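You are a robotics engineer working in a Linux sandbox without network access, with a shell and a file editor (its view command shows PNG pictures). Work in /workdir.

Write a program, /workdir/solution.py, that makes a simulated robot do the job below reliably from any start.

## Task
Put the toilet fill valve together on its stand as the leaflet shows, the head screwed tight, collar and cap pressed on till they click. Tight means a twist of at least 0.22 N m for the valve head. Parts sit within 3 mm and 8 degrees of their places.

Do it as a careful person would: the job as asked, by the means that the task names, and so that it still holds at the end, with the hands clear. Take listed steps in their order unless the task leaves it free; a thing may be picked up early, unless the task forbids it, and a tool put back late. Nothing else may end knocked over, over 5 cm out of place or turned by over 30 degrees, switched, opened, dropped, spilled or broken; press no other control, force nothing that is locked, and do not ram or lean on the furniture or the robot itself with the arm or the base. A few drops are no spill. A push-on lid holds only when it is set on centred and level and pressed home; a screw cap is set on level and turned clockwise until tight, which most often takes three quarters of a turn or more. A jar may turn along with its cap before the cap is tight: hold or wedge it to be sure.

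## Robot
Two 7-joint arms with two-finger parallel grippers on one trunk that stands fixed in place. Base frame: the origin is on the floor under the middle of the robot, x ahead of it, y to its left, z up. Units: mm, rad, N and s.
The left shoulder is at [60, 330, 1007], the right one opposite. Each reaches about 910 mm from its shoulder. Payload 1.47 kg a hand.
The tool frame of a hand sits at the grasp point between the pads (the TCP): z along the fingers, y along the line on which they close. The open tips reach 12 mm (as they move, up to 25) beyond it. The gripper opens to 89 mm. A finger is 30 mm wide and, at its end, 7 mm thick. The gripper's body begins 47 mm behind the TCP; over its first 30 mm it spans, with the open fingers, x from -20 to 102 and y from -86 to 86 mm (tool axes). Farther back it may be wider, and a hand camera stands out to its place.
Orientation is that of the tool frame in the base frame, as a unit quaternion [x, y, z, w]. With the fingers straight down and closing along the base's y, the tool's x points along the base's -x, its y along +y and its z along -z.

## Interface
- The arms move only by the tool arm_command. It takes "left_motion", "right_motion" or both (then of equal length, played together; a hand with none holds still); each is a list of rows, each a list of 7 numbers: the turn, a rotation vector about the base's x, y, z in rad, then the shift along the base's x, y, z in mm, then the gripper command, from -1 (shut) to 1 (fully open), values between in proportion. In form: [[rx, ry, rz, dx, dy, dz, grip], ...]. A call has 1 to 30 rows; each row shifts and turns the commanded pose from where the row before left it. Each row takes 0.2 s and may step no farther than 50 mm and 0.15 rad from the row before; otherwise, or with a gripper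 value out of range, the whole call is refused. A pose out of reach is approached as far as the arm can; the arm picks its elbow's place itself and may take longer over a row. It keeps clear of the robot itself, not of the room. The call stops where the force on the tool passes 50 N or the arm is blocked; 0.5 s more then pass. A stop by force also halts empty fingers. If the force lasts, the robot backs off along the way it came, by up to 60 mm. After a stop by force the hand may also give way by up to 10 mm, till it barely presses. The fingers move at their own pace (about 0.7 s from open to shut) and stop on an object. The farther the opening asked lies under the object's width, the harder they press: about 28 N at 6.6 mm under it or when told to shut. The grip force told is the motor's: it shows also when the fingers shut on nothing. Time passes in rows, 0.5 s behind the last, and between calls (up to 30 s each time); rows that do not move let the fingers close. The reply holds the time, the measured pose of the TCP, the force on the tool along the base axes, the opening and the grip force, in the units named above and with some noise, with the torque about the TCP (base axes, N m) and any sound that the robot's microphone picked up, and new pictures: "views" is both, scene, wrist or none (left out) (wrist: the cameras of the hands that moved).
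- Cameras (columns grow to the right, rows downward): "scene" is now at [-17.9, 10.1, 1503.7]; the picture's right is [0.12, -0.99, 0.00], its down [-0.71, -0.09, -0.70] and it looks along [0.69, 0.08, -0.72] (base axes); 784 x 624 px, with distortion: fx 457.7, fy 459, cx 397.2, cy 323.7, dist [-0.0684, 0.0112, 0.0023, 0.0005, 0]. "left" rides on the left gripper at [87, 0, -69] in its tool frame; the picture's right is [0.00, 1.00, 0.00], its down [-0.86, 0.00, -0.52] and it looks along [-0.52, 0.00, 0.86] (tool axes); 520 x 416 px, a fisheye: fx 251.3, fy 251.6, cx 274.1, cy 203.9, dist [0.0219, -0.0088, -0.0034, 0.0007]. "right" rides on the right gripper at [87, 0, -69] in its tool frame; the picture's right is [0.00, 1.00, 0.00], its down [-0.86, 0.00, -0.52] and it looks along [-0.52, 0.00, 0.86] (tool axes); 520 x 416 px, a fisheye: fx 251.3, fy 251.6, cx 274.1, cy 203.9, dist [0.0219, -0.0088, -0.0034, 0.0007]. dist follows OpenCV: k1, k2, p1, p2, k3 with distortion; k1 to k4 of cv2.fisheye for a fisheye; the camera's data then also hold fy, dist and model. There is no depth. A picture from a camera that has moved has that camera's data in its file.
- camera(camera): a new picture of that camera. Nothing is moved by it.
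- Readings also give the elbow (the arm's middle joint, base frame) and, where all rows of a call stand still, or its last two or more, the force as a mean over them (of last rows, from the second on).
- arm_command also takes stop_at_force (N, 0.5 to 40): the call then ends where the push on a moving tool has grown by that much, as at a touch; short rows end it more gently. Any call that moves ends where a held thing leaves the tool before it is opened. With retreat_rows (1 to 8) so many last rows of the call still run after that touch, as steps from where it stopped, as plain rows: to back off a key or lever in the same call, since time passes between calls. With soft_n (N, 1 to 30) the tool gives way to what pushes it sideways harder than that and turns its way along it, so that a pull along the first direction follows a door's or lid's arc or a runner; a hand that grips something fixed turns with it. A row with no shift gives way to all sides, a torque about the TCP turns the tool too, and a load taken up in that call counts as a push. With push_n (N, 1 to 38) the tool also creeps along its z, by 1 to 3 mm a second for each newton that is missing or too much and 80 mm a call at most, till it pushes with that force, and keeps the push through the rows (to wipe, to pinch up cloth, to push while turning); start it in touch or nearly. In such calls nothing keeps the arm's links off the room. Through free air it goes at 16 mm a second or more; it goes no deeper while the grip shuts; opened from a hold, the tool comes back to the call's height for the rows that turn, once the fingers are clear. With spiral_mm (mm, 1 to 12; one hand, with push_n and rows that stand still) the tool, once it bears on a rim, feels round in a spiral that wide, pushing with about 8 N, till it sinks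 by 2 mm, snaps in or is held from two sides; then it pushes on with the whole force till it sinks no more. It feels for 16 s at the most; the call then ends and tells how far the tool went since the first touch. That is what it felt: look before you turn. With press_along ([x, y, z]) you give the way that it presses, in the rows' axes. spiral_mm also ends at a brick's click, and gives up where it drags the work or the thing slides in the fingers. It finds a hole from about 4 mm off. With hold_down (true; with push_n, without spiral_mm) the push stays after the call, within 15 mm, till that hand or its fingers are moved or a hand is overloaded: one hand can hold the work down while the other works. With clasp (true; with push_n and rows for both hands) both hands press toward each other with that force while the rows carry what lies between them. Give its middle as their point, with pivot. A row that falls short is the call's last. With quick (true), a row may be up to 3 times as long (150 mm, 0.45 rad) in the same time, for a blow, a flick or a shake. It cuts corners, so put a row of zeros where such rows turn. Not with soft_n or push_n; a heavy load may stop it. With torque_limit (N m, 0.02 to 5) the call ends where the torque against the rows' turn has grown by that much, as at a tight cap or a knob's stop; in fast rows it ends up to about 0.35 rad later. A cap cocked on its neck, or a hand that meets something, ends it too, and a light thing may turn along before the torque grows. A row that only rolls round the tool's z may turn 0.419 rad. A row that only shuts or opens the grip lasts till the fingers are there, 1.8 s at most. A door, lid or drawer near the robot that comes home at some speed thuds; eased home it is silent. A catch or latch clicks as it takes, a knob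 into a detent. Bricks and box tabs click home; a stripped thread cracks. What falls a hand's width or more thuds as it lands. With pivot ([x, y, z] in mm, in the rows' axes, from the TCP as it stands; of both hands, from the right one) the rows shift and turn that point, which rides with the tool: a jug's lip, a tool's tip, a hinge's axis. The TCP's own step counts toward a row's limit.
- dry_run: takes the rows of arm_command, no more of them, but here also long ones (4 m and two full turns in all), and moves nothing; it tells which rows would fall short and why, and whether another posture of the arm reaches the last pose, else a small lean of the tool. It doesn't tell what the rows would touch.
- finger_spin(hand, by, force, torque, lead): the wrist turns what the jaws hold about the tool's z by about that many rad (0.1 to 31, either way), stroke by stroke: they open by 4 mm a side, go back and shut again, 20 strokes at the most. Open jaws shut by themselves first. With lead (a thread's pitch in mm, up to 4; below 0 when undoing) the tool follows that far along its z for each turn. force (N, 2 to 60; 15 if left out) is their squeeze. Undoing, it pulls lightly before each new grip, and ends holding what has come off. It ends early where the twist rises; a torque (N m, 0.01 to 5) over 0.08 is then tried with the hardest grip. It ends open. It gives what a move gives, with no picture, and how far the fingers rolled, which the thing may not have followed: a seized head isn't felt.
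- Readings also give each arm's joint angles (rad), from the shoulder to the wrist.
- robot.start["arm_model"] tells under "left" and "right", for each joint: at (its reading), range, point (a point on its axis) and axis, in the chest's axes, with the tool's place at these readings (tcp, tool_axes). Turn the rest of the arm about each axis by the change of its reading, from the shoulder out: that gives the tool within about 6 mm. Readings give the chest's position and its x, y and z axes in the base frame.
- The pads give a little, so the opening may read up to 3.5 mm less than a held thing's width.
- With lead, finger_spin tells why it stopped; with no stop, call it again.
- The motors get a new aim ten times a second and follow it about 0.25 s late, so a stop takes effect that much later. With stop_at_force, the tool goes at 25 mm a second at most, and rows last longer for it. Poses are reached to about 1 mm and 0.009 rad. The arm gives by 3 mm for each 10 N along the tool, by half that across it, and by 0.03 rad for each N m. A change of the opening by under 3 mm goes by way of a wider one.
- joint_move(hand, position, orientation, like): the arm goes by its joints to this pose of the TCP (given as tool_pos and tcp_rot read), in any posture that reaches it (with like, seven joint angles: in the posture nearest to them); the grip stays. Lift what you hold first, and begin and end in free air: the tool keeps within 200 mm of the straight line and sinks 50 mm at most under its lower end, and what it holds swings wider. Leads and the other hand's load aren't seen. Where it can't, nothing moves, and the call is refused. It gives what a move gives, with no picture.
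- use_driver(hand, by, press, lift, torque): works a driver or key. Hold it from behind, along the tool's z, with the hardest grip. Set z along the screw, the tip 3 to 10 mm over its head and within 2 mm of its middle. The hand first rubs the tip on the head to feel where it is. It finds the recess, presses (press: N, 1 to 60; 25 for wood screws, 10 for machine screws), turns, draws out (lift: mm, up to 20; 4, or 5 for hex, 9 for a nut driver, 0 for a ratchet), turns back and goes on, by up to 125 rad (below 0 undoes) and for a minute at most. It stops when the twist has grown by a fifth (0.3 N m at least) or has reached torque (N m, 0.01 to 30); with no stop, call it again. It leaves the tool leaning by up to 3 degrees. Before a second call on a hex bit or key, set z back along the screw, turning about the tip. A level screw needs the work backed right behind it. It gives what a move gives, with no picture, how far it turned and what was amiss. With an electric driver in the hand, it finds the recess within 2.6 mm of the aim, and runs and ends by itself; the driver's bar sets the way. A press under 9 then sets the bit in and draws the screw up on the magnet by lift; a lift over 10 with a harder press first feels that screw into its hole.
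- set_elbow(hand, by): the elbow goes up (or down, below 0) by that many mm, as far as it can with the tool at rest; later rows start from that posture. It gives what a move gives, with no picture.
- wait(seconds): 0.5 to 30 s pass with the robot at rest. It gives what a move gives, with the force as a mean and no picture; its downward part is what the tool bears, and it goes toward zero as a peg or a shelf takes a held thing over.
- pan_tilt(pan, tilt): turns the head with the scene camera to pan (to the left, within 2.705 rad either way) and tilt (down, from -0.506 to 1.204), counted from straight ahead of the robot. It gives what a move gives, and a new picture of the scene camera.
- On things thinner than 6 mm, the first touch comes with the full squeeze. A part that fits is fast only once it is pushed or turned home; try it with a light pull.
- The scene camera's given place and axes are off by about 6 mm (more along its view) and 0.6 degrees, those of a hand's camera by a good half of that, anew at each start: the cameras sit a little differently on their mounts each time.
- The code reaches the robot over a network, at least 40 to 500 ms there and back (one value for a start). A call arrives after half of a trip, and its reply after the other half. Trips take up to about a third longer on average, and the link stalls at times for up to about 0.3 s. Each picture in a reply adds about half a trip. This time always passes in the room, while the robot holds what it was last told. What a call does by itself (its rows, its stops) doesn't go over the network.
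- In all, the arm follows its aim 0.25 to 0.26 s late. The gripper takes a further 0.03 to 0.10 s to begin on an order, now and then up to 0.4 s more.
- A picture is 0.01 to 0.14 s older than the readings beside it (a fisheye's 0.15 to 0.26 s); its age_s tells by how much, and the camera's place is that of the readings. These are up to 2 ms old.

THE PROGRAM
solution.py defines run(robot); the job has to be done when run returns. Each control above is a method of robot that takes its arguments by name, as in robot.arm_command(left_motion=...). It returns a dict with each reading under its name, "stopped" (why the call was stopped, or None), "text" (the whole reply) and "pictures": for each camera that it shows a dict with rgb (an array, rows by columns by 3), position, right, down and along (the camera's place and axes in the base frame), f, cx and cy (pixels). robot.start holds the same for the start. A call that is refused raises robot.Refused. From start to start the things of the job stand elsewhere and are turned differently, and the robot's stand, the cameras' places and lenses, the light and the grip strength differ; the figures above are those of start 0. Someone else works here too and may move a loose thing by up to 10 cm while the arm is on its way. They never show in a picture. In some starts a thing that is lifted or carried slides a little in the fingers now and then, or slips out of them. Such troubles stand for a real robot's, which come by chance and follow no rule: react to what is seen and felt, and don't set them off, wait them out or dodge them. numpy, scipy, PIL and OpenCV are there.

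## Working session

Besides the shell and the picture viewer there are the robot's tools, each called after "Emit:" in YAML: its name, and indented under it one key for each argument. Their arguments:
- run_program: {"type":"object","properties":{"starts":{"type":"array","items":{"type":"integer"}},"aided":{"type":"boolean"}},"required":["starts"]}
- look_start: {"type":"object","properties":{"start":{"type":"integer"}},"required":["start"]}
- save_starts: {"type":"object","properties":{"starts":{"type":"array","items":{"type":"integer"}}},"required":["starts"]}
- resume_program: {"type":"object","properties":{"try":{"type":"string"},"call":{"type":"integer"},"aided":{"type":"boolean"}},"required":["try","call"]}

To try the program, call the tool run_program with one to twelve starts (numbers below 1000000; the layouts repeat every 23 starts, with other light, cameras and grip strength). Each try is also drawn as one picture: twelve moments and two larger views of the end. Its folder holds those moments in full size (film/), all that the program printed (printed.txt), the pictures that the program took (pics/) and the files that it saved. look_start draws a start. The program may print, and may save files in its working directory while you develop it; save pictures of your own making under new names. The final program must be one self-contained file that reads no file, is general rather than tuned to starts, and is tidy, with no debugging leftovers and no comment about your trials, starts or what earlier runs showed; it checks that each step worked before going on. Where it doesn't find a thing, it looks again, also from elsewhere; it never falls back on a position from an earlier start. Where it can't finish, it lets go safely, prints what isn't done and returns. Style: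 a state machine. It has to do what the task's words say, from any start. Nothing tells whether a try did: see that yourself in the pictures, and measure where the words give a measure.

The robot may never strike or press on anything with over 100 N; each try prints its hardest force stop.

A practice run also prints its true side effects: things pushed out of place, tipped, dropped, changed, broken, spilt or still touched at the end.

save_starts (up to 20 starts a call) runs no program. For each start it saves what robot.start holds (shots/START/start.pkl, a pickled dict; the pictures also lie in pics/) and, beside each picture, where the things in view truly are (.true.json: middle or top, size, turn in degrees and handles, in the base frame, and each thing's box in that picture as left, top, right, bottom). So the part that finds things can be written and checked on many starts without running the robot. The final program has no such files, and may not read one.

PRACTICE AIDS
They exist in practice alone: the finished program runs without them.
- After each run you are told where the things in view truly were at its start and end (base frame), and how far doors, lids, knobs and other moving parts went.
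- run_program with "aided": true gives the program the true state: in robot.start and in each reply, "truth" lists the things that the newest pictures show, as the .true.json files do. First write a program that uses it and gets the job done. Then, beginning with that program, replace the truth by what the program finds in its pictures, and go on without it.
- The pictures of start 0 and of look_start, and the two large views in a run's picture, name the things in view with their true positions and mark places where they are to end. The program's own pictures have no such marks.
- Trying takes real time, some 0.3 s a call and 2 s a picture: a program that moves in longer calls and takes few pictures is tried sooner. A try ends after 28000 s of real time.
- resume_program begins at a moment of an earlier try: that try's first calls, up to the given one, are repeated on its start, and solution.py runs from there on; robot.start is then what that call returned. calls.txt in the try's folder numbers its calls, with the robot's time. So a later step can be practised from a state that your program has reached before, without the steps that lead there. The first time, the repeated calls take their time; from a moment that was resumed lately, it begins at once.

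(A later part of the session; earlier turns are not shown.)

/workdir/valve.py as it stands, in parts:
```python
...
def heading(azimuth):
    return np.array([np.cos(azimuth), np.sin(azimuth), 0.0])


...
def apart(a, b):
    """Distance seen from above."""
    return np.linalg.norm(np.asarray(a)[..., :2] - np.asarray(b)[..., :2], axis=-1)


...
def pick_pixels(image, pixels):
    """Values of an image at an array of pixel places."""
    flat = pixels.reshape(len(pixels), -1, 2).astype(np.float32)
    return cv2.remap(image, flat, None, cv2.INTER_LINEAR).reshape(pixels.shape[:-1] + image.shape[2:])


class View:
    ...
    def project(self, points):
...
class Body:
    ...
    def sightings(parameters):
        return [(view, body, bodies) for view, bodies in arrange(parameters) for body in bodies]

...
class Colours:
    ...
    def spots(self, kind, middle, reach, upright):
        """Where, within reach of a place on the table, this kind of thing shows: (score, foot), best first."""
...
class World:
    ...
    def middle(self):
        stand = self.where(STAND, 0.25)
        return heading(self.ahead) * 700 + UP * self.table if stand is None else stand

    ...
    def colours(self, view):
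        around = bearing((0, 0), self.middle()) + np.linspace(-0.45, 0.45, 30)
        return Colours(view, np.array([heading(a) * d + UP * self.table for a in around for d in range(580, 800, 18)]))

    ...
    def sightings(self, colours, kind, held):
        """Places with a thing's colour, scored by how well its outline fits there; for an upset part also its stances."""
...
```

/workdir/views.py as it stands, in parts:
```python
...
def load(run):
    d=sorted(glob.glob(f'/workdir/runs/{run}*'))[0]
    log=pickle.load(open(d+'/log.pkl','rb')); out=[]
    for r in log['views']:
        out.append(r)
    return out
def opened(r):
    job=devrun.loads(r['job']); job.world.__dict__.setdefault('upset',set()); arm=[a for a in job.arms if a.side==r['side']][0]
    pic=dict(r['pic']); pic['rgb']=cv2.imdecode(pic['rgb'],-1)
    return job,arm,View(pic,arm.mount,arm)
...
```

View /workdir/m.png

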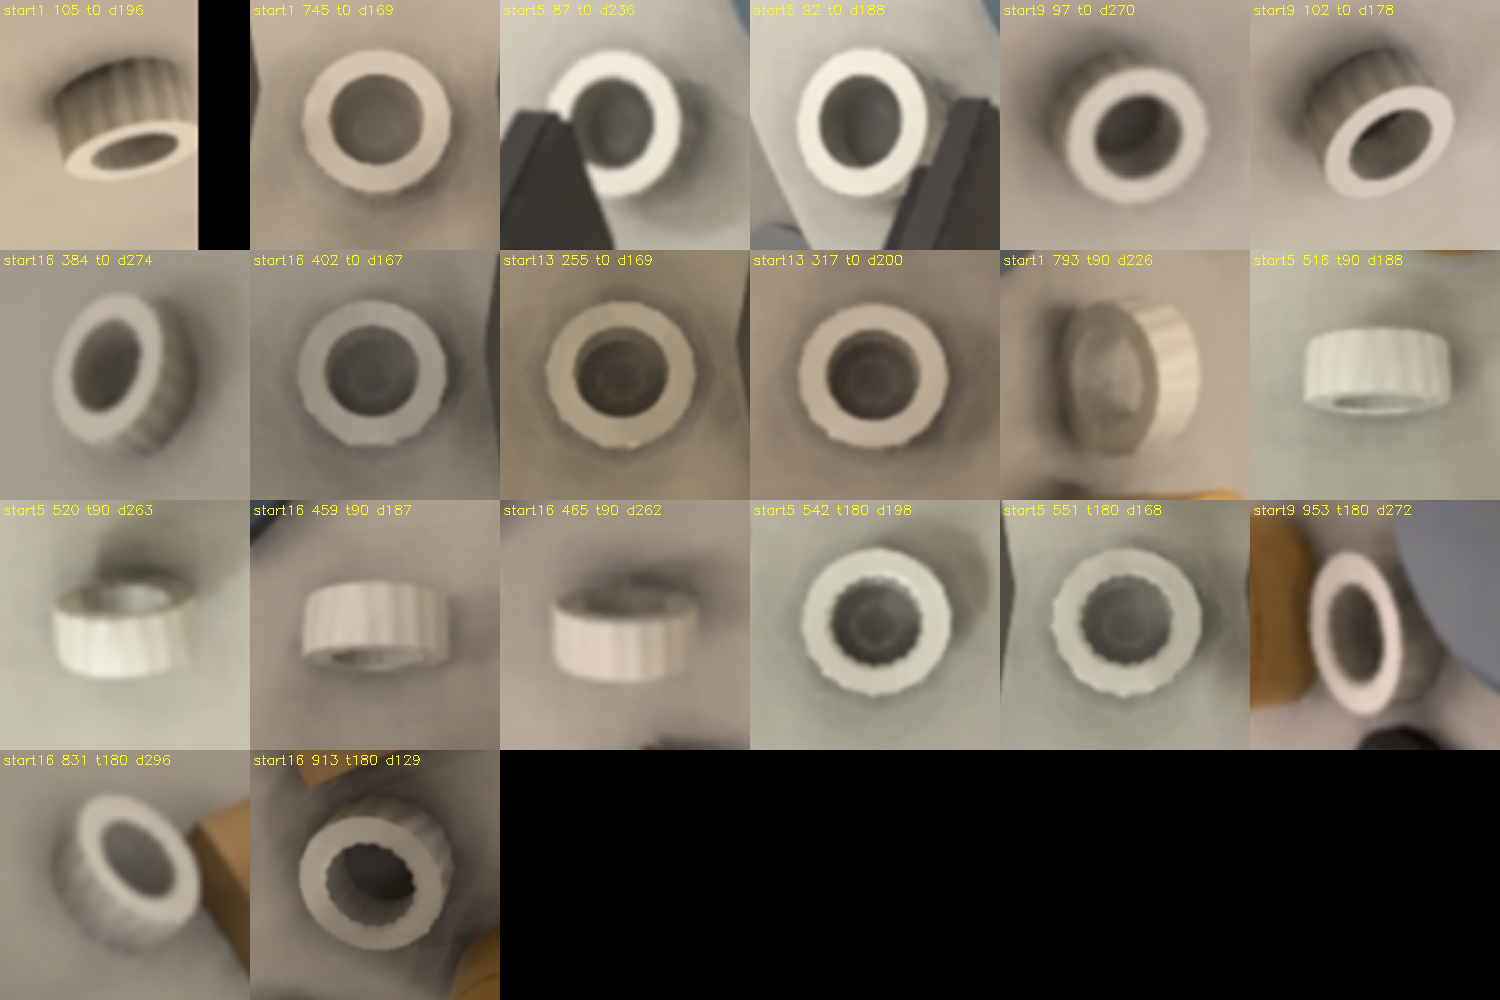

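```bash
cd /workdir; export OMP_NUM_THREADS=1; cat > upset2.py <<'E'
"""true and false candidates for fallen parts: python upset2.py NAMES [maxper]"""
from crops import *
import multiprocessing as mp,glob,os
RUNS=[os.path.basename(d) for d in sorted(glob.glob('runs/03[3-9]_start*')+glob.glob('runs/04*_start*')) if os.path.exists(d+'/log.pkl')]
def load1(run): return pickle.load(open(f'runs/{run}/log.pkl','rb'))['views']
def one(a):
    run,names,per=a; out=[]; cnt={}
    for r in load1(run):
        job=None
        for k in PARTS:
            t=r['truth'].get(k.name)
            if k.name.split()[-1] not in names or t is None or not 700<t['centre'][2]<776: continue
            c=np.array(t['centre']); d=np.linalg.norm(np.array(r['pic']['position'])-c)
            key=(k.name,t['tilt'],tuple((c[:2]/20).round()),int(np.log(d)*3.3))
            if d>480 or cnt.get(key,0)>=per: continue
            if job is None: job,arm,view=opened(r); W=job.world; col=None
            if not job.todo or not(t['tilt']>0 or k is job.part and k in W.upset): continue
            ring=np.array([c+heading(a)*k.shape.radius for a in range(6)])
            if pick_pixels(view.free,view.project(ring)).min()<1 or arm.load is not None: continue
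            cnt[key]=cnt.get(key,0)+1
            col=col or W.colours(view); W.upset.add(k); W.guesses[k]=[]
            S=W.sightings(col,k,()); tr=[s for s in S if apart(s[1],c)<20]; fa=[s for s in S if apart(s[1],c)>=20]
            sp=[s for s in col.spots(k,W.middle(),560,False) if apart(s[1],c)<25]
            st=tr[0][2] if tr else None; b=max(st,key=lambda s:s[0]) if st else None
            out.append(dict(run=run,n=r['n'],k=k.name,tilt=t['tilt'],d=d,spot=sp[0][0] if sp else 0,score=tr[0][0] if tr else 0,fit=b[0] if b else 0,lean=np.degrees(b[2]) if b else -1,
                 fits=[st[0][0],st[1][0],max(s[0] for s in st[2:])] if st else None,false=fa[0][0] if fa else 0,ffit=max(s[0] for s in fa[0][2]) if fa else 0,fplace=fa[0][1][:2].round() if fa else None))
    return out
if __name__=='__main__':
    with mp.Pool(2) as p: R=sum(p.map(one,[(r,sys.argv[1].split(','),int(sys.argv[2]) if len(sys.argv)>2 else 1) for r in RUNS],1),[])
    pickle.dump(R,open('/tmp/up_'+sys.argv[1]+'.pkl','wb')); bad=0
    for x in sorted(R,key=lambda x:(x['k'],x['tilt'],x['d'])):
        wrong=x['score']>0 and abs(x['lean']-x['tilt'])>35 and not(x['k']=='float cup' and abs(x['lean']-x['tilt'])>170); weak=x['score']<0.4 or x['false']>0.7*x['score']; bad+=wrong or weak
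        if wrong or weak or len(sys.argv)>3: print(f"{x['run'][1:]:11s} {x['n']:4d} {x['k'].split()[-1]:6s} t{x['tilt']:3d} d{x['d']:.0f} spot {x['spot']:.2f} score {x['score']:.2f} lean {x['lean']:3.0f} fits {np.round(x['fits'] or 0,2)} | false {x['false']:.2f} fit {x['ffit']:.2f} {x['fplace']} {'WRONG' if wrong else ''}")
    print(bad,'of',len(R))
E
time python3 upset2.py collar 1 all
```

```text
34_start14   101 collar t  0 d141 spot 0.69 score 0.48 lean   0 fits [1.16 1.07 0.22] | false 0.00 fit 0.00 None 
35_start5    496 collar t  0 d142 spot 0.00 score 0.00 lean  -1 fits 0 | false 0.22 fit 0.92 [  54. -473.] 
35_start16   439 collar t  0 d142 spot 0.00 score 0.00 lean  -1 fits 0 | false 0.40 fit 1.21 [527.  -5.] 
35_start13   286 collar t  0 d168 spot 0.50 score 0.50 lean   0 fits [1.81 1.78 0.37] | false 0.00 fit 0.00 None 
35_start13   317 collar t  0 d200 spot 0.81 score 0.81 lean   0 fits [1.96 1.93 0.31] | false 0.00 fit 0.00 None 
35_start5    491 collar t  0 d254 spot 0.82 score 0.82 lean 180 fits [1.92 1.94 0.45] | false 0.00 fit 0.00 None WRONG
34_start14    92 collar t  0 d301 spot 0.89 score 0.89 lean 180 fits [2.01 2.1  0.38] | false 0.00 fit 0.00 None WRONG
35_start13   281 collar t  0 d301 spot 0.73 score 0.73 lean 180 fits [2.03 2.09 0.52] | false 0.00 fit 0.00 None WRONG
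35_start16   421 collar t  0 d315 spot 0.83 score 0.83 lean 180 fits [1.87 1.95 0.36] | false 0.55 fit 1.17 [777. -23.] WRONG
35_start13   273 collar t  0 d317 spot 0.72 score 0.72 lean 180 fits [1.72 1.77 0.5 ] | false 0.00 fit 0.00 None WRONG
35_start5    459 collar t  0 d329 spot 0.58 score 0.58 lean 180 fits [1.57 1.59 0.61] | false 0.00 fit 0.00 None WRONG
35_start4     80 collar t  0 d336 spot 0.86 score 0.86 lean   0 fits [1.82 1.76 0.78] | false 0.28 fit 0.98 [1074. -207.] 
35_start5    475 collar t  0 d445 spot 0.87 score 0.87 lean 180 fits [1.54 1.58 0.77] | false 0.39 fit 1.09 [666. -94.] WRONG
35_start7    579 collar t 14 d304 spot 0.80 score 0.72 lean 180 fits [1.2  1.32 0.54] | false 0.00 fit 0.00 None WRONG
35_start7    320 collar t 14 d319 spot 0.77 score 0.47 lean 180 fits [0.99 1.09 0.55] | false 0.00 fit 0.00 None WRONG
35_start16   470 collar t 90 d147 spot 0.00 score 0.00 lean  -1 fits 0 | false 0.00 fit 0.00 None 
35_start5    525 collar t 90 d149 spot 0.00 score 0.00 lean  -1 fits 0 | false 0.00 fit 0.00 None 
35_start16   459 collar t 90 d187 spot 0.00 score 0.00 lean  -1 fits 0 | false 0.00 fit 0.00 None 
35_start5    516 collar t 90 d188 spot 0.00 score 0.00 lean  -1 fits 0 | false 0.00 fit 0.00 None 
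35_start1    793 collar t 90 d226 spot 0.00 score 0.00 lean  -1 fits 0 | false 0.00 fit 0.00 None 
35_start5    816 collar t 90 d227 spot 0.00 score 0.00 lean  -1 fits 0 | false 0.00 fit 0.00 None 
35_start16   465 collar t 90 d262 spot 0.00 score 0.00 lean  -1 fits 0 | false 0.00 fit 0.00 None 
35_start5    520 collar t 90 d263 spot 0.00 score 0.00 lean  -1 fits 0 | false 0.00 fit 0.00 None 
35_start1   1025 collar t 90 d301 spot 0.00 score 0.00 lean  -1 fits 0 | false 0.15 fit 0.79 [824. -14.] 
35_start1    763 collar t 90 d319 spot 0.00 score 0.00 lean  -1 fits 0 | false 0.39 fit 1.07 [786. -82.] 
35_start5    588 collar t 90 d355 spot 0.00 score 0.00 lean  -1 fits 0 | false 0.29 fit 1.03 [ 677. -100.] 
35_start5    844 collar t 90 d388 spot 0.00 score 0.00 lean  -1 fits 0 | false 0.00 fit 0.00 None 
35_start16   480 collar t 90 d393 spot 0.00 score 0.00 lean  -1 fits 0 | false 0.62 fit 1.29 [800.  23.] 
35_start1    771 collar t 90 d466 spot 0.00 score 0.00 lean  -1 fits 0 | false 0.00 fit 0.00 None 
35_start16   913 collar t180 d129 spot 0.00 score 0.00 lean  -1 fits 0 | false 0.00 fit 0.00 None 
35_start5    551 collar t180 d168 spot 0.82 score 0.82 lean 180 fits [1.7  2.41 0.6 ] | false 0.00 fit 0.00 None 
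33_start0    164 collar t180 d192 spot 0.55 score 0.55 lean 180 fits [1.64 2.41 0.34] | false 0.00 fit 0.00 None 
33_start20   132 collar t180 d193 spot 0.83 score 0.83 lean 180 fits [1.87 2.58 0.41] | false 0.00 fit 0.00 None 
35_start5    542 collar t180 d198 spot 0.82 score 0.82 lean 180 fits [1.88 2.65 0.38] | false 0.46 fit 1.17 [ 675. -101.] 
35_start16   831 collar t180 d296 spot 0.89 score 0.89 lean 180 fits [1.37 1.4  0.76] | false 0.00 fit 0.00 None 
35_start5    546 collar t180 d301 spot 0.74 score 0.74 lean 180 fits [1.85 2.   0.43] | false 0.35 fit 1.05 [ 703. -166.] 
33_start0    160 collar t180 d301 spot 0.85 score 0.85 lean 180 fits [1.85 2.28 0.39] | false 0.00 fit 0.00 None 
33_start20   128 collar t180 d301 spot 0.90 score 0.90 lean 180 fits [2.   2.28 0.57] | false 0.41 fit 1.18 [685. -99.] 
35_start9    671 collar t180 d316 spot 0.00 score 0.00 lean  -1 fits 0 | false 0.49 fit 1.25 [778.  11.] 
35_start9    663 collar t180 d317 spot 0.00 score 0.00 lean  -1 fits 0 | false 0.49 fit 1.23 [779.  11.] 
33_start20   124 collar t180 d377 spot 0.88 score 0.88 lean 180 fits [1.78 1.82 0.49] | false 0.00 fit 0.00 None 
35_start16   715 collar t180 d397 spot 0.88 score 0.88 lean 180 fits [1.4  1.46 0.67] | false 0.18 fit 0.80 [822.  19.] 
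33_start0    156 collar t180 d405 spot 0.89 score 0.89 lean 180 fits [1.66 1.71 0.63] | false 0.00 fit 0.00 None 
35_start16   735 collar t180 d431 spot 0.92 score 0.92 lean 180 fits [1.45 1.53 0.74] | false 0.00 fit 0.00 None 
33_start0    229 collar t180 d466 spot 0.82 score 0.82 lean 180 fits [1.53 1.59 0.83] | false 0.49 fit 1.18 [799. 123.] 
35_start9    812 collar t180 d470 spot 0.00 score 0.00 lean  -1 fits 0 | false 0.00 fit 0.00 None 
33_start20   326 collar t180 d474 spot 0.78 score 0.78 lean 180 fits [1.38 1.45 0.68] | false 0.00 fit 0.00 None 
29 of 47
real	1m37.927s
user	3m0.198s
sys	0m6.360s
```

```bash
cd /workdir; ls; wc -l src/*.py; cat src/a_base.py src/b_arm.py
```

```text
__pycache__
brief.sh
build.sh
calls.sh
caltest.py
cam.py
crops.py
dev.py
devrun.py
drill.py
ed.py
exp_drop.py
exp_tilt.py
fake.py
falldata.py
fallstat.py
falltest.py
last.sh
layouts.py
lib.py
m.png
m2.png
mont.py
mount015.pkl
pics
plantest.py
pose1.py
rect.py
righttest.py
runs
shapeba.py
shots
sightstat.py
solution.py
src
src_v1
src_v2
src_v3
start0
stub.py
t.py
upset2.py
uptest.py
valve.py
views.py
why.py
   51 src/a_base.py
  167 src/b_arm.py
  247 src/c_view.py
  158 src/d_things.py
  232 src/e_world.py
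  364 src/f_plan.py
  470 src/g_job.py
 1689 total
"""Assembles a toilet fill valve on its stand with two arms and their cameras.

Lengths are in mm, angles in rad, forces in N; places are in the robot's base frame.
"""
from dataclasses import dataclass, field, replace
from itertools import islice, product

import cv2
import numpy as np
from scipy.optimize import least_squares
from scipy.spatial import ConvexHull
from scipy.spatial.transform import Rotation

UP = np.array([0.0, 0.0, 1.0])


# ---------------------------------------------------------------- geometry

def unit(v):
    return v / np.maximum(np.linalg.norm(v, axis=-1, keepdims=True), 1e-12)


def turn(rotvec):
    return Rotation.from_rotvec(rotvec).as_matrix()


def rotvec(matrix):
    return Rotation.from_matrix(matrix).as_rotvec()


def heading(azimuth):
    return np.array([np.cos(azimuth), np.sin(azimuth), 0.0])


def bearing(origin, target):
    return float(np.arctan2(target[1] - origin[1], target[0] - origin[0]))


def apart(a, b):
    """Distance seen from above."""
    return np.linalg.norm(np.asarray(a)[..., :2] - np.asarray(b)[..., :2], axis=-1)


def at_height(place, z):
    return np.array([place[0], place[1], z], float)


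def attitude(azimuth, tilt):
    """Tool axes: fingers down, then raised by tilt toward azimuth, camera outward."""
    return turn(UP * azimuth) @ turn([0, -tilt, 0]) @ np.diag([1.0, -1.0, -1.0])


# ---------------------------------------------------------------- arms

class Trouble(Exception):
    """A step did not work; the job is taken up again from what can be seen."""


class Chain:
    """Kinematics of one arm, for many postures at once."""

    def __init__(self, start, side):
        model = start["arm_model"][side]
        chest, frame = np.array(start["chest position"]), np.array(start["chest axes"])
        self.zero = np.array(model["at"])
        self.low, self.high = np.array(model["range"]).T
        self.points = np.array(model["point"]) @ frame + chest
        self.axes = unit(np.array(model["axis"]) @ frame)
        self.tcp = np.array(model["tcp"]) @ frame + chest
        self.tool = (np.array(model["tool_axes"]) @ frame).T
        self.shoulder = self.points[0]

    def forward(self, q):
        """Tool places, tool axes, and a point and the axis of each joint."""
        rot, shift = np.tile(np.eye(3), (len(q), 1, 1)), np.zeros((len(q), 3))
        points, axes = [], []
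        for point, axis, angle in zip(self.points, self.axes, (q - self.zero).T):
            points.append(rot @ point + shift)
            axes.append(rot @ axis)
            step = turn(np.outer(angle, axis))
            shift = shift + np.einsum("nij,nj->ni", rot, point - step @ point)
            rot = rot @ step
        return rot @ self.tcp + shift, rot @ self.tool, np.stack(points, 1), np.stack(axes, 1)

    def inverse(self, places, rots):
        """Elbow-up postures for tool poses, and which of them are within easy reach."""
        places, rots = np.reshape(places, (-1, 3)), np.reshape(rots, (-1, 3, 3))
        out = places - 200 * rots[:, :, 2] - self.shoulder
        q = np.tile([0, 0.3, 0, 1.7, 0, 0, 0], (len(places), 1))
        q[:, 0] = np.arctan2(out[:, 1], out[:, 0]) * self.axes[0, 2]
        roll = self.forward(q)[1].transpose(0, 2, 1) @ rots
        q[:, 6] = np.arctan2(roll[:, 1, 0] - roll[:, 0, 1], roll[:, 0, 0] + roll[:, 1, 1]) * (self.axes[6] @ self.tool[:, 2])
        for step in range(60):
            tcp, tool, points, axes = self.forward(q)
            error = np.c_[(places - tcp) / 300, rotvec(rots @ tool.transpose(0, 2, 1))]
            jac = np.concatenate([np.cross(axes, tcp[:, None] - points) / 300, axes], 2)
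            jac[:, 2] = 0
            damping = np.eye(6) * (0.1 if step < 8 else 5e-4)
            gram = jac.transpose(0, 2, 1) @ jac + damping
            move = (jac @ np.linalg.solve(gram, error[..., None]))[..., 0]
            move *= np.minimum(1, 0.25 / (np.abs(move).max(1, keepdims=True) + 1e-9))
            q = np.clip(q + move, self.low, self.high)
        easy = (np.linalg.norm(error, axis=1) < 3e-3) & (q[:, 3] > 0.62) & (q[:, 3] < 3.08) & (np.abs(q[:, 4]) < 1.9)
        return q, easy


class Arm:
    """One arm: its readings, the pose that it was last told, and its moves."""

    def __init__(self, robot, side):
        self.robot, self.side = robot, side
        self.chain = Chain(robot.start, side)
        self.shoulder = self.chain.shoulder
        self.grip = 1.0
        self.heard = ""
        self.mount, self.calibrated, self.calibrations = np.zeros(6), False, 0
        self.load = None        # what it holds, as a Body in the tool's frame
        self.span = 0.0         # how wide that is
        self.take(robot.start)
        self.settle()
        self.idle, self.parked = self.joints, False     # its posture while the other arm works

    def take(self, reply):
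        self.reply = reply
        self.place = np.array(reply[self.side + "_tool_pos"])
        self.rot = Rotation.from_quat(reply[self.side + "_tcp_rot"]).as_matrix()
        self.joints = np.array(reply[self.side + "_joint angles"])
        self.width = reply[self.side + "_grip_width"]
        self.force = np.array(reply.get(self.side + "_mean force", reply[self.side + "_force"]))
        self.torque = np.array(reply[self.side + "_wrist_torque"])
        self.heard += "".join(line for line in reply["text"].split("\n") if line.startswith("heard"))

    def settle(self):
        self.aim, self.aim_rot = self.place.copy(), self.rot.copy()

    def play(self, rows, **options):
        """Plays rows of turn and shift; tells why they were stopped, if they were."""
        for first in range(0, len(rows), 30):
            motion = [[float(v) for v in row] + [self.grip] for row in rows[first:first + 30]]
            self.take(self.robot.arm_command(**{self.side + "_motion": motion}, **options))
            pivot = self.aim_rot.T @ options.get("pivot", np.zeros(3))
            point = self.aim + self.aim_rot @ pivot
            for row in motion:
                point, self.aim_rot = point + row[3:6], turn(row[:3]) @ self.aim_rot
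            self.aim = point - self.aim_rot @ pivot
            if self.reply["stopped"]:
                self.settle()
                return self.reply["stopped"]
        return None

    def slide(self, place, rot=None, step=30.0, **options):
        """Straight move of the tool."""
        shift = place - self.aim
        spin = np.zeros(3) if rot is None else rotvec(rot @ self.aim_rot.T)
        count = int(max(1, np.ceil(np.linalg.norm(shift) / step), np.ceil(np.linalg.norm(spin) / 0.13)))
        return self.play([np.r_[spin, shift] / count] * count, **options)

    def feel(self, place, step, force):
        """Straight move that ends at a touch; a stop that does not come again at the same place was none."""
        last = np.inf
        while stopped := self.slide(place, step=step, stop_at_force=force):
            if "force" not in stopped or np.linalg.norm(self.place - last) < 2.5:
                return stopped
            last = self.place
        return None

    def swing(self, place, rot):
        """Move by the joints into the elbow-up posture for a pose."""
        q, _ = self.chain.inverse(place, rot)
        self.take(self.robot.joint_move(hand=self.side, position=place.tolist(), like=q[0].tolist(),
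                                        orientation=Rotation.from_matrix(rot).as_quat().tolist()))
        self.aim, self.aim_rot = place.copy(), rot.copy()
        if self.reply["stopped"]:
            self.settle()
        return self.reply["stopped"]

    def trim(self, place, within):
        """Small moves until the measured place is the wanted one."""
        for _ in range(3):
            if np.linalg.norm((place - self.place) / within) < 1:
                return
            self.slide(self.aim + 0.7 * (place - self.place))

    def relax(self):
        """Takes the load off the tool."""
        self.slide(self.place)

    def bear_down(self, force):
        """Small moves until the tool pushes down with a force, and with little to the side."""
        for _ in range(6):
            self.rest()
            excess = self.force - UP * force
            if abs(excess[2]) < 1 + force / 15 and np.hypot(*excess[:2]) < 2.5 + force / 10:
                return
            self.slide(self.aim + np.clip(excess * [0.35, 0.35, 0.9], -8, 8))

    def twist(self, angle, step, **options):
        """Turns the tool about the upright through the TCP, clockwise from above."""
        count = int(np.ceil(abs(angle) / step))
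        return self.play([np.r_[-UP * angle / count, 0, 0, 0]] * count, **options)

    def rest(self):
        self.take(self.robot.wait(seconds=0.5))

    def open_to(self, width):
        self.grip = float(np.clip(width / 44.5 - 1, -1, 1))
        self.play([np.zeros(6)])

    def look(self):
        self.rest()
        return View(self.robot.camera(camera=self.side)["pictures"][self.side], self.mount, self)

    def carry(self, body):
        self.load = body.within(self.place, self.rot)

    def carried(self):
        return Body(self.load.shape, self.place + self.rot @ self.load.foot, self.rot @ self.load.rot)
```

```bash
cd /workdir; cat src/c_view.py src/d_things.py
```

```text
# ---------------------------------------------------------------- pictures

def finger_tip(width):
    """How far the finger tips reach beyond the TCP at an opening."""
    return np.sqrt(55.0 ** 2 - (width / 2 - 8.9) ** 2) - 30.0


def box(xs, ys, zs):
    return np.array(list(product(xs, ys, zs)), float)


def pick_pixels(image, pixels):
    """Values of an image at an array of pixel places."""
    flat = pixels.reshape(len(pixels), -1, 2).astype(np.float32)
    return cv2.remap(image, flat, None, cv2.INTER_LINEAR).reshape(pixels.shape[:-1] + image.shape[2:])


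class View:
    """A picture with its camera; mount is the camera's turn and shift from its given place."""

    def __init__(self, picture, mount=np.zeros(6), arm=None):
        self.image = cv2.GaussianBlur(picture["rgb"].astype(np.float32), (0, 0), 0.6)
        self.given = (np.array(picture["position"], float),
                      np.array([picture["right"], picture["down"], picture["along"]], float))
        self.focal = np.array([picture["f"], picture.get("fy", picture["f"])])
        self.centre = np.array([picture["cx"], picture["cy"]])
        self.dist = np.array(picture.get("dist", np.zeros(5)), float)
        self.fisheye = picture.get("model") == "fisheye"
        self.remount(mount)
        self.free = self.free_pixels(arm)

    def remount(self, mount):
        place, axes = self.given
        self.place, self.axes = place + mount[3:] @ axes, turn(mount[:3]) @ axes

    def project(self, points):
        local = (points - self.place) @ self.axes.T
        flat, k = local[..., :2], self.dist
        if self.fisheye:
            angle = np.arctan2(np.linalg.norm(flat, axis=-1), local[..., 2])[..., None]
            flat = unit(flat) * angle * np.polyval([*k[3::-1], 1], angle ** 2)
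        else:
            flat = np.clip(flat / np.maximum(local[..., 2:], 1.0), -2, 2)
            square = np.sum(flat ** 2, axis=-1, keepdims=True)
            skew = k[[3, 2]]
            flat = flat * (np.polyval([k[4], k[1], k[0], 1], square) + 2 * (flat @ skew)[..., None]) + square * skew
        return flat * self.focal + self.centre

    def free_pixels(self, arm):
        """One where the picture shows the room, not the lens's rim or the camera's own hand."""
        free = np.zeros(self.image.shape[:2], np.float32)
        free[3:-3, 3:-3] = 1
        if self.fisheye:
            rows, columns = np.indices(free.shape)
            free[np.hypot(columns - self.centre[0], rows - self.centre[1]) > 1.05 * self.focal[0]] = 0
        if arm is not None:
            half, tip = arm.width / 2, finger_tip(arm.width)
            finger = box((-16, 16), (half - 0.5, half + 13), (tip + 1, tip - 40))
            link = np.r_[box((-18, 18), (max(half - 6, 6), half + 18), (tip - 34,)), box((-18, 18), (8, 90), (-62,))]
            for corners in (finger, finger * [1, -1, 1], link, link * [1, -1, 1], box((-20, 29), (-55, 55), (-45, -90))):
                between = np.linspace(corners[:, None], corners[None], 7).reshape(-1, 3)
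                pixels = self.project(between @ arm.rot.T + arm.place)
                cv2.fillConvexPoly(free, cv2.convexHull(pixels.round().astype(np.int32)), 0)
        return free


# ---------------------------------------------------------------- round things and their outlines

class Shape:
    """A solid of revolution: its section as (radius, height) corners, and the corners that show as rims."""

    def __init__(self, section, rims):
        self.section, self.rims = np.array(section, float), np.array(rims, float)
        self.radius, self.height = self.section.max(0)
        self.solid = np.zeros((int(self.height * 4) + 9, int(self.radius * 4) + 9), np.uint8)
        cv2.fillPoly(self.solid, [(self.section * 4 + [0, 4]).round().astype(np.int32)], 1)
        self.solid = cv2.erode(self.solid, np.ones((5, 5), np.uint8))

    def rim_lines(self):
        """Points on the rims, and the rims' directions there."""
        ring = np.array([heading(angle) for angle in np.linspace(0, 2 * np.pi, 60, endpoint=False)])
        points = np.concatenate([ring * radius + UP * height for radius, height in self.rims])
        return points, np.cross(UP, points)

    def side_lines(self, eye):
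        """Points on the lines where an eye sees the outer walls end, and the lines' directions."""
        points, ways = [np.zeros((0, 3))], [np.zeros((0, 3))]
        for (radius, height), (wider, higher) in zip(self.section, np.diff(self.section, axis=0)):
            grazing = (radius + wider * (eye[2] - height) / max(higher, 1)) / np.hypot(*eye[:2])
            for side in (1, -1) if higher > 5 and abs(grazing) < 0.9 else ():
                out = heading(bearing((0, 0), eye) + side * np.arccos(grazing))
                shares = np.linspace(0.1, 0.9, int(higher / 1.5))[:, None]
                points.append(out * (radius + wider * shares) + UP * (height + higher * shares))
                ways.append(out * wider + UP * higher + 0 * shares)
        return np.concatenate(points), np.concatenate(ways)

    def holds(self, points):
        """Which of these points, in the shape's own frame, lie inside it."""
        column = np.minimum(np.hypot(points[..., 0], points[..., 1]) * 4, self.solid.shape[1] - 1)
        row = np.clip(points[..., 2] * 4 + 4.5, 0, self.solid.shape[0] - 1)
        return self.solid[row.astype(int), column.astype(int)] > 0


@dataclass
class Body:
    """A shape with the middle of its foot at a place, its axis along the last column of rot."""
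    shape: Shape
    foot: np.ndarray
    rot: np.ndarray = field(default_factory=lambda: np.eye(3))

    def world(self, points):
        return points @ self.rot.T + self.foot

    def within(self, origin, axes):
        """The same body in another frame."""
        return Body(self.shape, (self.foot - origin) @ axes, axes.T @ self.rot)

    def screen(self, points, eye):
        """For each point, the height on the body that an eye sees in its stead, or -1 if the point is not hidden."""
        ways, size = unit(eye - points), np.hypot(self.shape.radius, self.shape.height / 2)
        nearest = np.sum((self.world(UP * self.shape.height / 2) - points) * ways, 1, keepdims=True)
        first, last = np.maximum(nearest - size, 0.5), np.maximum(nearest + size, 0.5)
        depths = first + (last - first) * np.linspace(1, 0, int(40 + size / 2)) ** 1.5
        rays = (points[:, None] + ways[:, None] * depths[..., None] - self.foot) @ self.rot
        inside = self.shape.holds(rays)
        return np.where(inside.any(1), rays[np.arange(len(rays)), inside.argmax(1), 2], -1)

    def hides(self, points, eye):
        return self.screen(points, eye) > -1

    def lowest(self):
        """The height of its lowest point."""
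        rise = self.rot[2, 2]
        return self.foot[2] + (self.shape.section @ [-np.sqrt(max(1 - rise ** 2, 0)), rise]).min()

    def outline(self, view, others=()):
        """Visible points of its edges, in its own frame, and the edges' normals in the picture."""
        points, ways = self.shape.rim_lines()
        if abs(self.rot[2, 2]) < 0.9:
            points, ways = map(np.concatenate, zip((points, ways), self.shape.side_lines((view.place - self.foot) @ self.rot)))
        pixels = view.project(self.world(points))
        along = unit(view.project(self.world(points + 0.01 * ways)) - pixels)
        seen = pick_pixels(view.free, pixels) > 0.99
        for body in (self, *others):
            seen &= ~body.hides(self.world(points), view.place)
        return points[seen], along[seen, ::-1] * [1, -1]


def contrast(view, pixels, normals):
    """Change of colour across a line through each pixel, as a share of the brightness there."""
    ahead, behind = (pick_pixels(view.image, pixels + side * normals) for side in (0.6, -0.6))
    return np.linalg.norm(ahead - behind, axis=-1) / np.sqrt(60 * (ahead + behind).mean(-1) + 600)


def nearest_edges(view, pixels, normals, reach):
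    """The edge near each pixel along its normal, and a weight for it."""
    offsets = np.arange(-reach - 0.5, reach + 0.6, 0.5)
    steps = contrast(view, pixels[:, None] + normals[:, None] * offsets[:, None], normals[:, None])
    before, middle, after = steps[:, :-2], steps[:, 1:-1], steps[:, 2:]
    peaks = middle * (middle >= before) * (middle > after) * np.exp(-(offsets[1:-1] / reach) ** 2)
    best = np.arange(len(pixels)), peaks.argmax(1)
    bend = np.minimum(before + after - 2 * middle, -1e-6)[best]
    found = offsets[1:-1][best[1]] + np.clip(0.25 * (before - after)[best] / bend, -0.25, 0.25)
    weights = np.clip((middle[best] - 0.025) / 0.1, 0, 1) * (peaks[best] > 0)
    return pixels + normals * found[:, None], weights


def edge_score(view, body, others=()):
    """How well a body's outline lies on edges, from 0 to 1."""
    points, normals = body.outline(view, others)
    if len(points) < 12:
        return 0.0
    return float(nearest_edges(view, view.project(body.world(points)), normals, 1.5)[1].mean())


def edge_length(view, body, others):
    """How much more of a body's outline lies on edges than chance would have it, in lengths of its girth."""
    points, normals = body.outline(view, others)
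    if len(points) < 12:
        return -1.0
    pixels, slack = view.project(body.world(points)), max(1, 250 / np.linalg.norm(view.place - body.foot))
    edges, weights = nearest_edges(view, pixels, normals, 1.5 * slack)
    close = np.exp(-0.5 * np.sum((edges - pixels) ** 2, 1) / (0.6 * slack) ** 2)
    return float((weights * close - 0.3) @ np.hypot(points[:, 0], points[:, 1])) / body.shape.radius / 60


def ripple(view, body, count):
    """How clearly so many teeth show round the bore at a body's foot, from 0 to 1."""
    if (view.place - body.foot) @ body.rot[:, 2] > 0:
        return 0.0
    angles, bore = np.linspace(0, 2 * np.pi, 128, endpoint=False), body.shape.rims[:, 0].min()
    rings = np.array([[heading(angle) * (bore + out) for angle in angles] for out in (-0.7, 0, 0.7)])
    shades = pick_pixels(view.image, view.project(body.world(rings))).mean((0, 2))
    waves = np.abs(np.fft.rfft(shades)) / shades.sum()
    return float(np.clip((waves[count] - 1.5 * waves[[count - 3, count - 2, count + 2, count + 3]].mean() - 0.003) / 0.008, 0, 1))


def best_shift(view, bodies, others, reach):
    """The level shift of these bodies, up to reach, that lays their outlines best on edges."""
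    outlines = [body.outline(view, [b for b in (*bodies, *others) if b is not body]) for body in bodies]
    points = np.concatenate([body.world(outline[0]) for body, outline in zip(bodies, outlines)])
    normals = np.concatenate([outline[1] for outline in outlines])
    if len(points) < 12:
        return np.zeros(3)
    steps = np.linspace(-reach, reach, 2 * int(min(reach * 1.5, 20)) + 1)
    shifts = box(steps, steps, [0])
    pixels = view.project(points + shifts[:, None])
    scores = np.tanh(contrast(view, pixels, normals) / 0.12) * pick_pixels(view.free, pixels)
    return shifts[scores.mean(1).argmax()]


def softened(misses):
    """Misses in pixels, scaled for a least-squares fit so that the large ones count for little."""
    return 0.5 * np.sign(misses) * np.sqrt(np.log1p((misses / 0.4) ** 2))


def fit_outlines(arrange, slack, others=()):
    """Fits parameters, each expected within its slack of zero, so that outlines lie on edges.

    arrange(parameters) gives a list of (view, bodies). Returns the parameters and
    the share of the outlines that found an edge.
    """
    slack = np.asarray(slack, float)
    values, support = np.zeros(len(slack)), 0.0

    def sightings(parameters):
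        return [(view, body, bodies) for view, bodies in arrange(parameters) for body in bodies]

    def misses(parameters):
        return [np.sum((view.project(body.world(points)) - edges) * normals, 1)
                for (view, body, _), (points, normals, edges, _) in zip(sightings(parameters), matches)]

    for reach in (3.0, 2.0, 1.5, 1.5):
        matches = []
        for view, body, bodies in sightings(values):
            points, normals = body.outline(view, [b for b in (*bodies, *others) if b is not body])
            found = nearest_edges(view, view.project(body.world(points)), normals, reach) if len(points) else (normals, [])
            matches.append((points, normals, *found))
        weights = np.concatenate([match[3] for match in matches])
        if weights.sum() < 10:
            return values, 0.0
        values = least_squares(lambda v: np.r_[softened(np.concatenate(misses(v)) * weights), v / slack],
                               values, x_scale=slack, max_nfev=12).x
        support = float(np.mean((np.abs(np.concatenate(misses(values))) < 0.8) & (weights > 0.15)))
    return values, support


# ---------------------------------------------------------------- the things of the job

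YAWS = np.arange(16) * np.pi / 8
AXES = np.array([UP, -UP, *map(heading, YAWS)])     # the ways that a loose part's top may point


@dataclass(eq=False)
class Kind:
    """What a thing looks like and, for a part, how it is held and where it goes."""
    name: str
    shape: Shape
    colour: tuple       # log brightness, red over green and blue over green, against the table
    face: tuple         # inner radius, outer radius and height of the face that shows from above
    width: float = 0    # between the pads
    low: float = 0      # the fingers' lowest corner, above the foot
    entry: float = 0    # height of the foot above the table where the part meets the stack
    rest: float = 0     # where it comes to rest by itself
    seat: float = 0     # where it is home
    fixing: str = ""
    waist: float = 0    # height of its widest stretch, where it is held once it has fallen over
    lying: float = np.pi / 2    # its lean when it lies on its side
    steady: float = 0.6         # a lean from which it surely falls back on its foot
    teeth: int = 0              # round the bore at its foot
    painted: float = 0          # the height from which on it has its colour

    @property
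    def ring(self):
        return self.entry - self.rest > 50

    @property
    def face_points(self):
        inner, outer, height = self.face
        return np.array([heading(a) * r + UP * height for a in np.arange(0, 6.2, 0.4) for r in np.linspace(inner, outer, 3)])

    def resting(self, place, lean=0.0, yaw=0.0):
        """The thing on the table with its waist over a place, its top leaning toward yaw."""
        rot = turn(UP * yaw) @ turn([0, lean, 0])
        sunk = Body(self.shape, place - rot[:, 2] * self.waist, rot)
        return Body(self.shape, sunk.foot + UP * (place[2] - sunk.lowest()), rot)


STAND = Kind("stand",
             Shape([(0, 0), (58, 0), (58, 13), (54, 20), (11.8, 20), (11.8, 165), (7.2, 165), (7.2, 141), (0, 141)],
                   [(58, 0), (58, 13.2), (11.9, 165), (7.2, 165)]),
             (-0.62, -0.17, 0.15), (30, 54, 20))
HOLDER = Kind("filter holder", Shape([(0, 0), (31, 0), (31, 17), (0, 17)], []), (-0.35, 0.23, -0.37), (9, 21, 17))
WASHER = Kind("cone washer",
              Shape([(12.5, 0), (22, 0), (22, 6.5), (16.5, 14), (12.5, 14)],
                    [(21.8, 0), (21.8, 6.5), (12.5, 14), (12.5, 0)]),
              (-1.25, 0.01, 0.0), (13, 21, 10), width=43, low=2, entry=165, rest=20, seat=20, waist=4, steady=1.3)
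COLLAR = Kind("lock collar",
              Shape([(12.3, 0), (19.5, 0), (19.5, 16), (12.3, 16)], [(19.5, 16), (12.3, 16), (19.5, 0), (12, 0)]),
              (0.17, -0.01, 0.01), (13.5, 18.5, 16), width=38.5, low=2.5, entry=165, rest=37, seat=35, fixing="click",
              waist=8, steady=0.8, teeth=18)
CUP = Kind("float cup",
           Shape([(13, 0), (27.4, 0), (27.4, 49.6), (15, 50), (13, 48)], [(27.4, 49.6), (12.9, 48), (27.4, 0), (13, 0)]),
           (-0.27, 0.22, -0.72), (16, 26, 50), width=54, low=20, entry=165, rest=51, seat=51, waist=25, steady=0.5)
FILTER = Kind("inlet filter",
              Shape([(0, 0), (6.3, 0), (6.3, 20), (10.2, 20), (10.2, 29), (0, 29)], [(10.2, 28.7), (10, 20), (6, 0)]),
              (-0.44, -0.52, 0.07), (0, 8.5, 29), width=20.4, low=21.5, entry=165, rest=145, seat=145,
              waist=24.5, lying=1.38, steady=0.1, painted=20)
HEAD = Kind("valve head",
            Shape([(0, 18), (12.3, 18), (12.3, 0), (22, 0), (22, 20), (23.5, 23), (18.5, 28), (18.8, 34), (15, 34), (15, 28), (0, 28)],
                  [(23.5, 23), (18.8, 33.7), (15, 33.7), (22, 0), (2.9, 28.3), (12.3, 0)]),
            (-0.57, -0.04, 0.09), (0, 20, 29), width=46, low=8, entry=165, rest=158, seat=152, fixing="screw",
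            waist=16, lying=1.5, steady=0.5)
SEAL = Kind("valve seal",
            Shape([(0, 0), (14, 0), (14, 2.5), (6, 2.5), (6, 17), (0, 17)], [(13.9, 2), (5.6, 16), (13.9, 0)]),
            (-1.09, 0.84, -0.10), (0, 11.5, 4), width=12.6, low=7.5, entry=186, rest=180, seat=180,
            waist=1.5, lying=2.11, steady=0.8)
CAP = Kind("valve cap",
           Shape([(0, 22), (20.3, 22), (20.3, 0), (23.7, 0), (23.7, 24.5), (14, 27), (0, 28)], [(23.6, 24.5), (23.8, 0), (20.3, 0)]),
           (-0.61, 0.30, 0.53), (0, 21, 26), width=47.5, low=8, entry=186, rest=177, seat=176, fixing="click", waist=12)
PARTS = (WASHER, COLLAR, CUP, FILTER, HEAD, SEAL, CAP)     # in the leaflet's order
THINGS = (STAND, *PARTS, HOLDER)
CELL = 2.5


def annulus(inner, outer):
    steps = np.arange(-int(outer / CELL) - 1, int(outer / CELL) + 2) * CELL
    radii = np.hypot(steps[:, None], steps)
    kernel = np.clip((outer - radii) / CELL + 0.5, 0, 1) * np.clip((radii - inner) / CELL + 0.5 + (inner == 0), 0, 1)
    return (kernel / kernel.sum()).astype(np.float32)


class Colours:
    """A picture's colours as they differ from the table's, which is sampled at the given places."""

    def __init__(self, view, table_places):
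        log = np.log(view.image + 8)
        tone = np.dstack([log.mean(2), log[..., 0] - log[..., 1], log[..., 2] - log[..., 1]])
        pixels = view.project(table_places)
        samples = pick_pixels(tone, pixels)[pick_pixels(view.free, pixels) > 0.99]
        if len(samples) < 30:
            samples = tone[::16, ::16][view.free[::16, ::16] > 0]
        near = np.linalg.norm((samples[:, None] - samples[::5]) / [0.15, 0.03, 0.03], axis=2) < 1
        tone -= np.median(samples[near[:, near.sum(0).argmax()]], 0)
        plain = (np.abs(tone[..., 1:]) < 0.05).all(2) & (np.abs(tone[..., 0] + 0.1) < 0.35)
        weight = plain * view.free
        light = cv2.blur(weight * tone[..., 0], (61, 61)) / (cv2.blur(weight, (61, 61)) + 0.02)
        tone[..., 0] -= np.minimum(light, 0.08)
        self.view, self.shade, self.table = view, tone[..., 0].copy(), weight * (np.abs(tone[..., 0] + 0.1) < 0.18)
        odds = {kind: self.odds(tone, kind.colour) for kind in THINGS}
        total = sum(odds.values()) + sum(self.odds(tone, (shade, 0, 0)) for shade in (-0.03, -0.25, -0.5)) + 0.01
        self.likeness = {kind: (odds[kind] / total * view.free).astype(np.float32) for kind in THINGS}

    @staticmethod
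    def odds(tone, colour):
        vivid = np.hypot(*colour[1:])
        spread = [0.03 + 0.2 * abs(colour[0]) + 0.2 * vivid, 0.03 + 0.17 * vivid, 0.03 + 0.17 * vivid]
        misfit = (tone - np.float32(colour)) / np.float32(spread)
        return np.exp(-0.5 * np.einsum("ijk,ijk->ij", misfit, misfit))

    def shares(self, kind, foot):
        """How much plain table shows where this thing's face would be, and how much of that is in view."""
        pixels = self.view.project(foot + kind.face_points)
        table = pick_pixels(self.table, pixels) * (1 - pick_pixels(self.likeness[kind], pixels))
        return table.mean(), pick_pixels(self.view.free, pixels).mean()

    def shown(self, kind, body, others):
        """How much the visible part of a body's face has the colour of its kind."""
        points = body.world(kind.face_points)
        pixels = self.view.project(points)
        seen = pick_pixels(self.view.free, pixels) > 0.99
        for other in others:
            seen &= ~other.hides(points, self.view.place)
        return np.sum(pick_pixels(self.likeness[kind], pixels) * seen) / max(seen.sum(), 10)

    def overlap(self, kind, body):
        """How well a body covers the patch that has its kind's colour, from 0 to 1."""
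        view, middle = self.view, body.world(UP * kind.waist)
        size, way = np.hypot(body.shape.radius, body.shape.height / 2) + 8, unit(middle - view.place)
        across, steps = unit(np.cross(way, view.axes[1])), np.linspace(-1.2, 1.2, 36) * size
        backdrop = box(steps, steps, [size]) @ np.array([across, np.cross(way, across), way]) + middle
        like, free = (pick_pixels(image, view.project(backdrop)) for image in (self.likeness[kind], view.free))
        covered = (body.screen(backdrop, view.place) >= kind.painted) * free
        return np.minimum(like, covered).sum() / (np.maximum(like, covered).sum() + 1)

    def spots(self, kind, middle, reach, upright):
        """Where, within reach of a place on the table, this kind of thing shows: (score, foot), best first."""
        inner, outer, height = kind.face
        steps = np.arange(-reach - 2 * outer, reach + 2 * outer, CELL)
        feet = box(steps, steps, [0]).reshape(len(steps), -1, 3) + middle
        pixels = self.view.project(feet + UP * height)
        like, table, free = (pick_pixels(image, pixels) for image in (self.likeness[kind], self.table, self.view.free))
        around = annulus(kind.shape.radius + 6, kind.shape.radius + 20)
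        seen = np.maximum(cv2.filter2D(free, -1, around), 0.5)
        score = cv2.filter2D(like, -1, annulus(inner, outer))
        if not upright:
            shade, whole = pick_pixels(self.shade, pixels), annulus(0, kind.shape.radius + 6)
            variance = cv2.filter2D(shade ** 2, -1, whole) - cv2.filter2D(shade, -1, whole) ** 2
            disc, rim = (cv2.filter2D(like, -1, annulus(*band)) for band in ((0, outer), (0.7 * outer, 1.15 * outer)))
            score = np.max([score, disc, rim], 0) * np.clip(variance / 0.003, 0, 1)
        score -= cv2.filter2D(like, -1, around) / seen
        score *= np.clip(cv2.filter2D(table, -1, around) / seen / 0.6, 0.2, 1)
        peaks = (score > 0.15) & (score == cv2.dilate(score, np.ones((13, 13))))
        return sorted(zip(score[peaks].tolist(), feet[peaks]), key=lambda spot: -spot[0])[:4]
```

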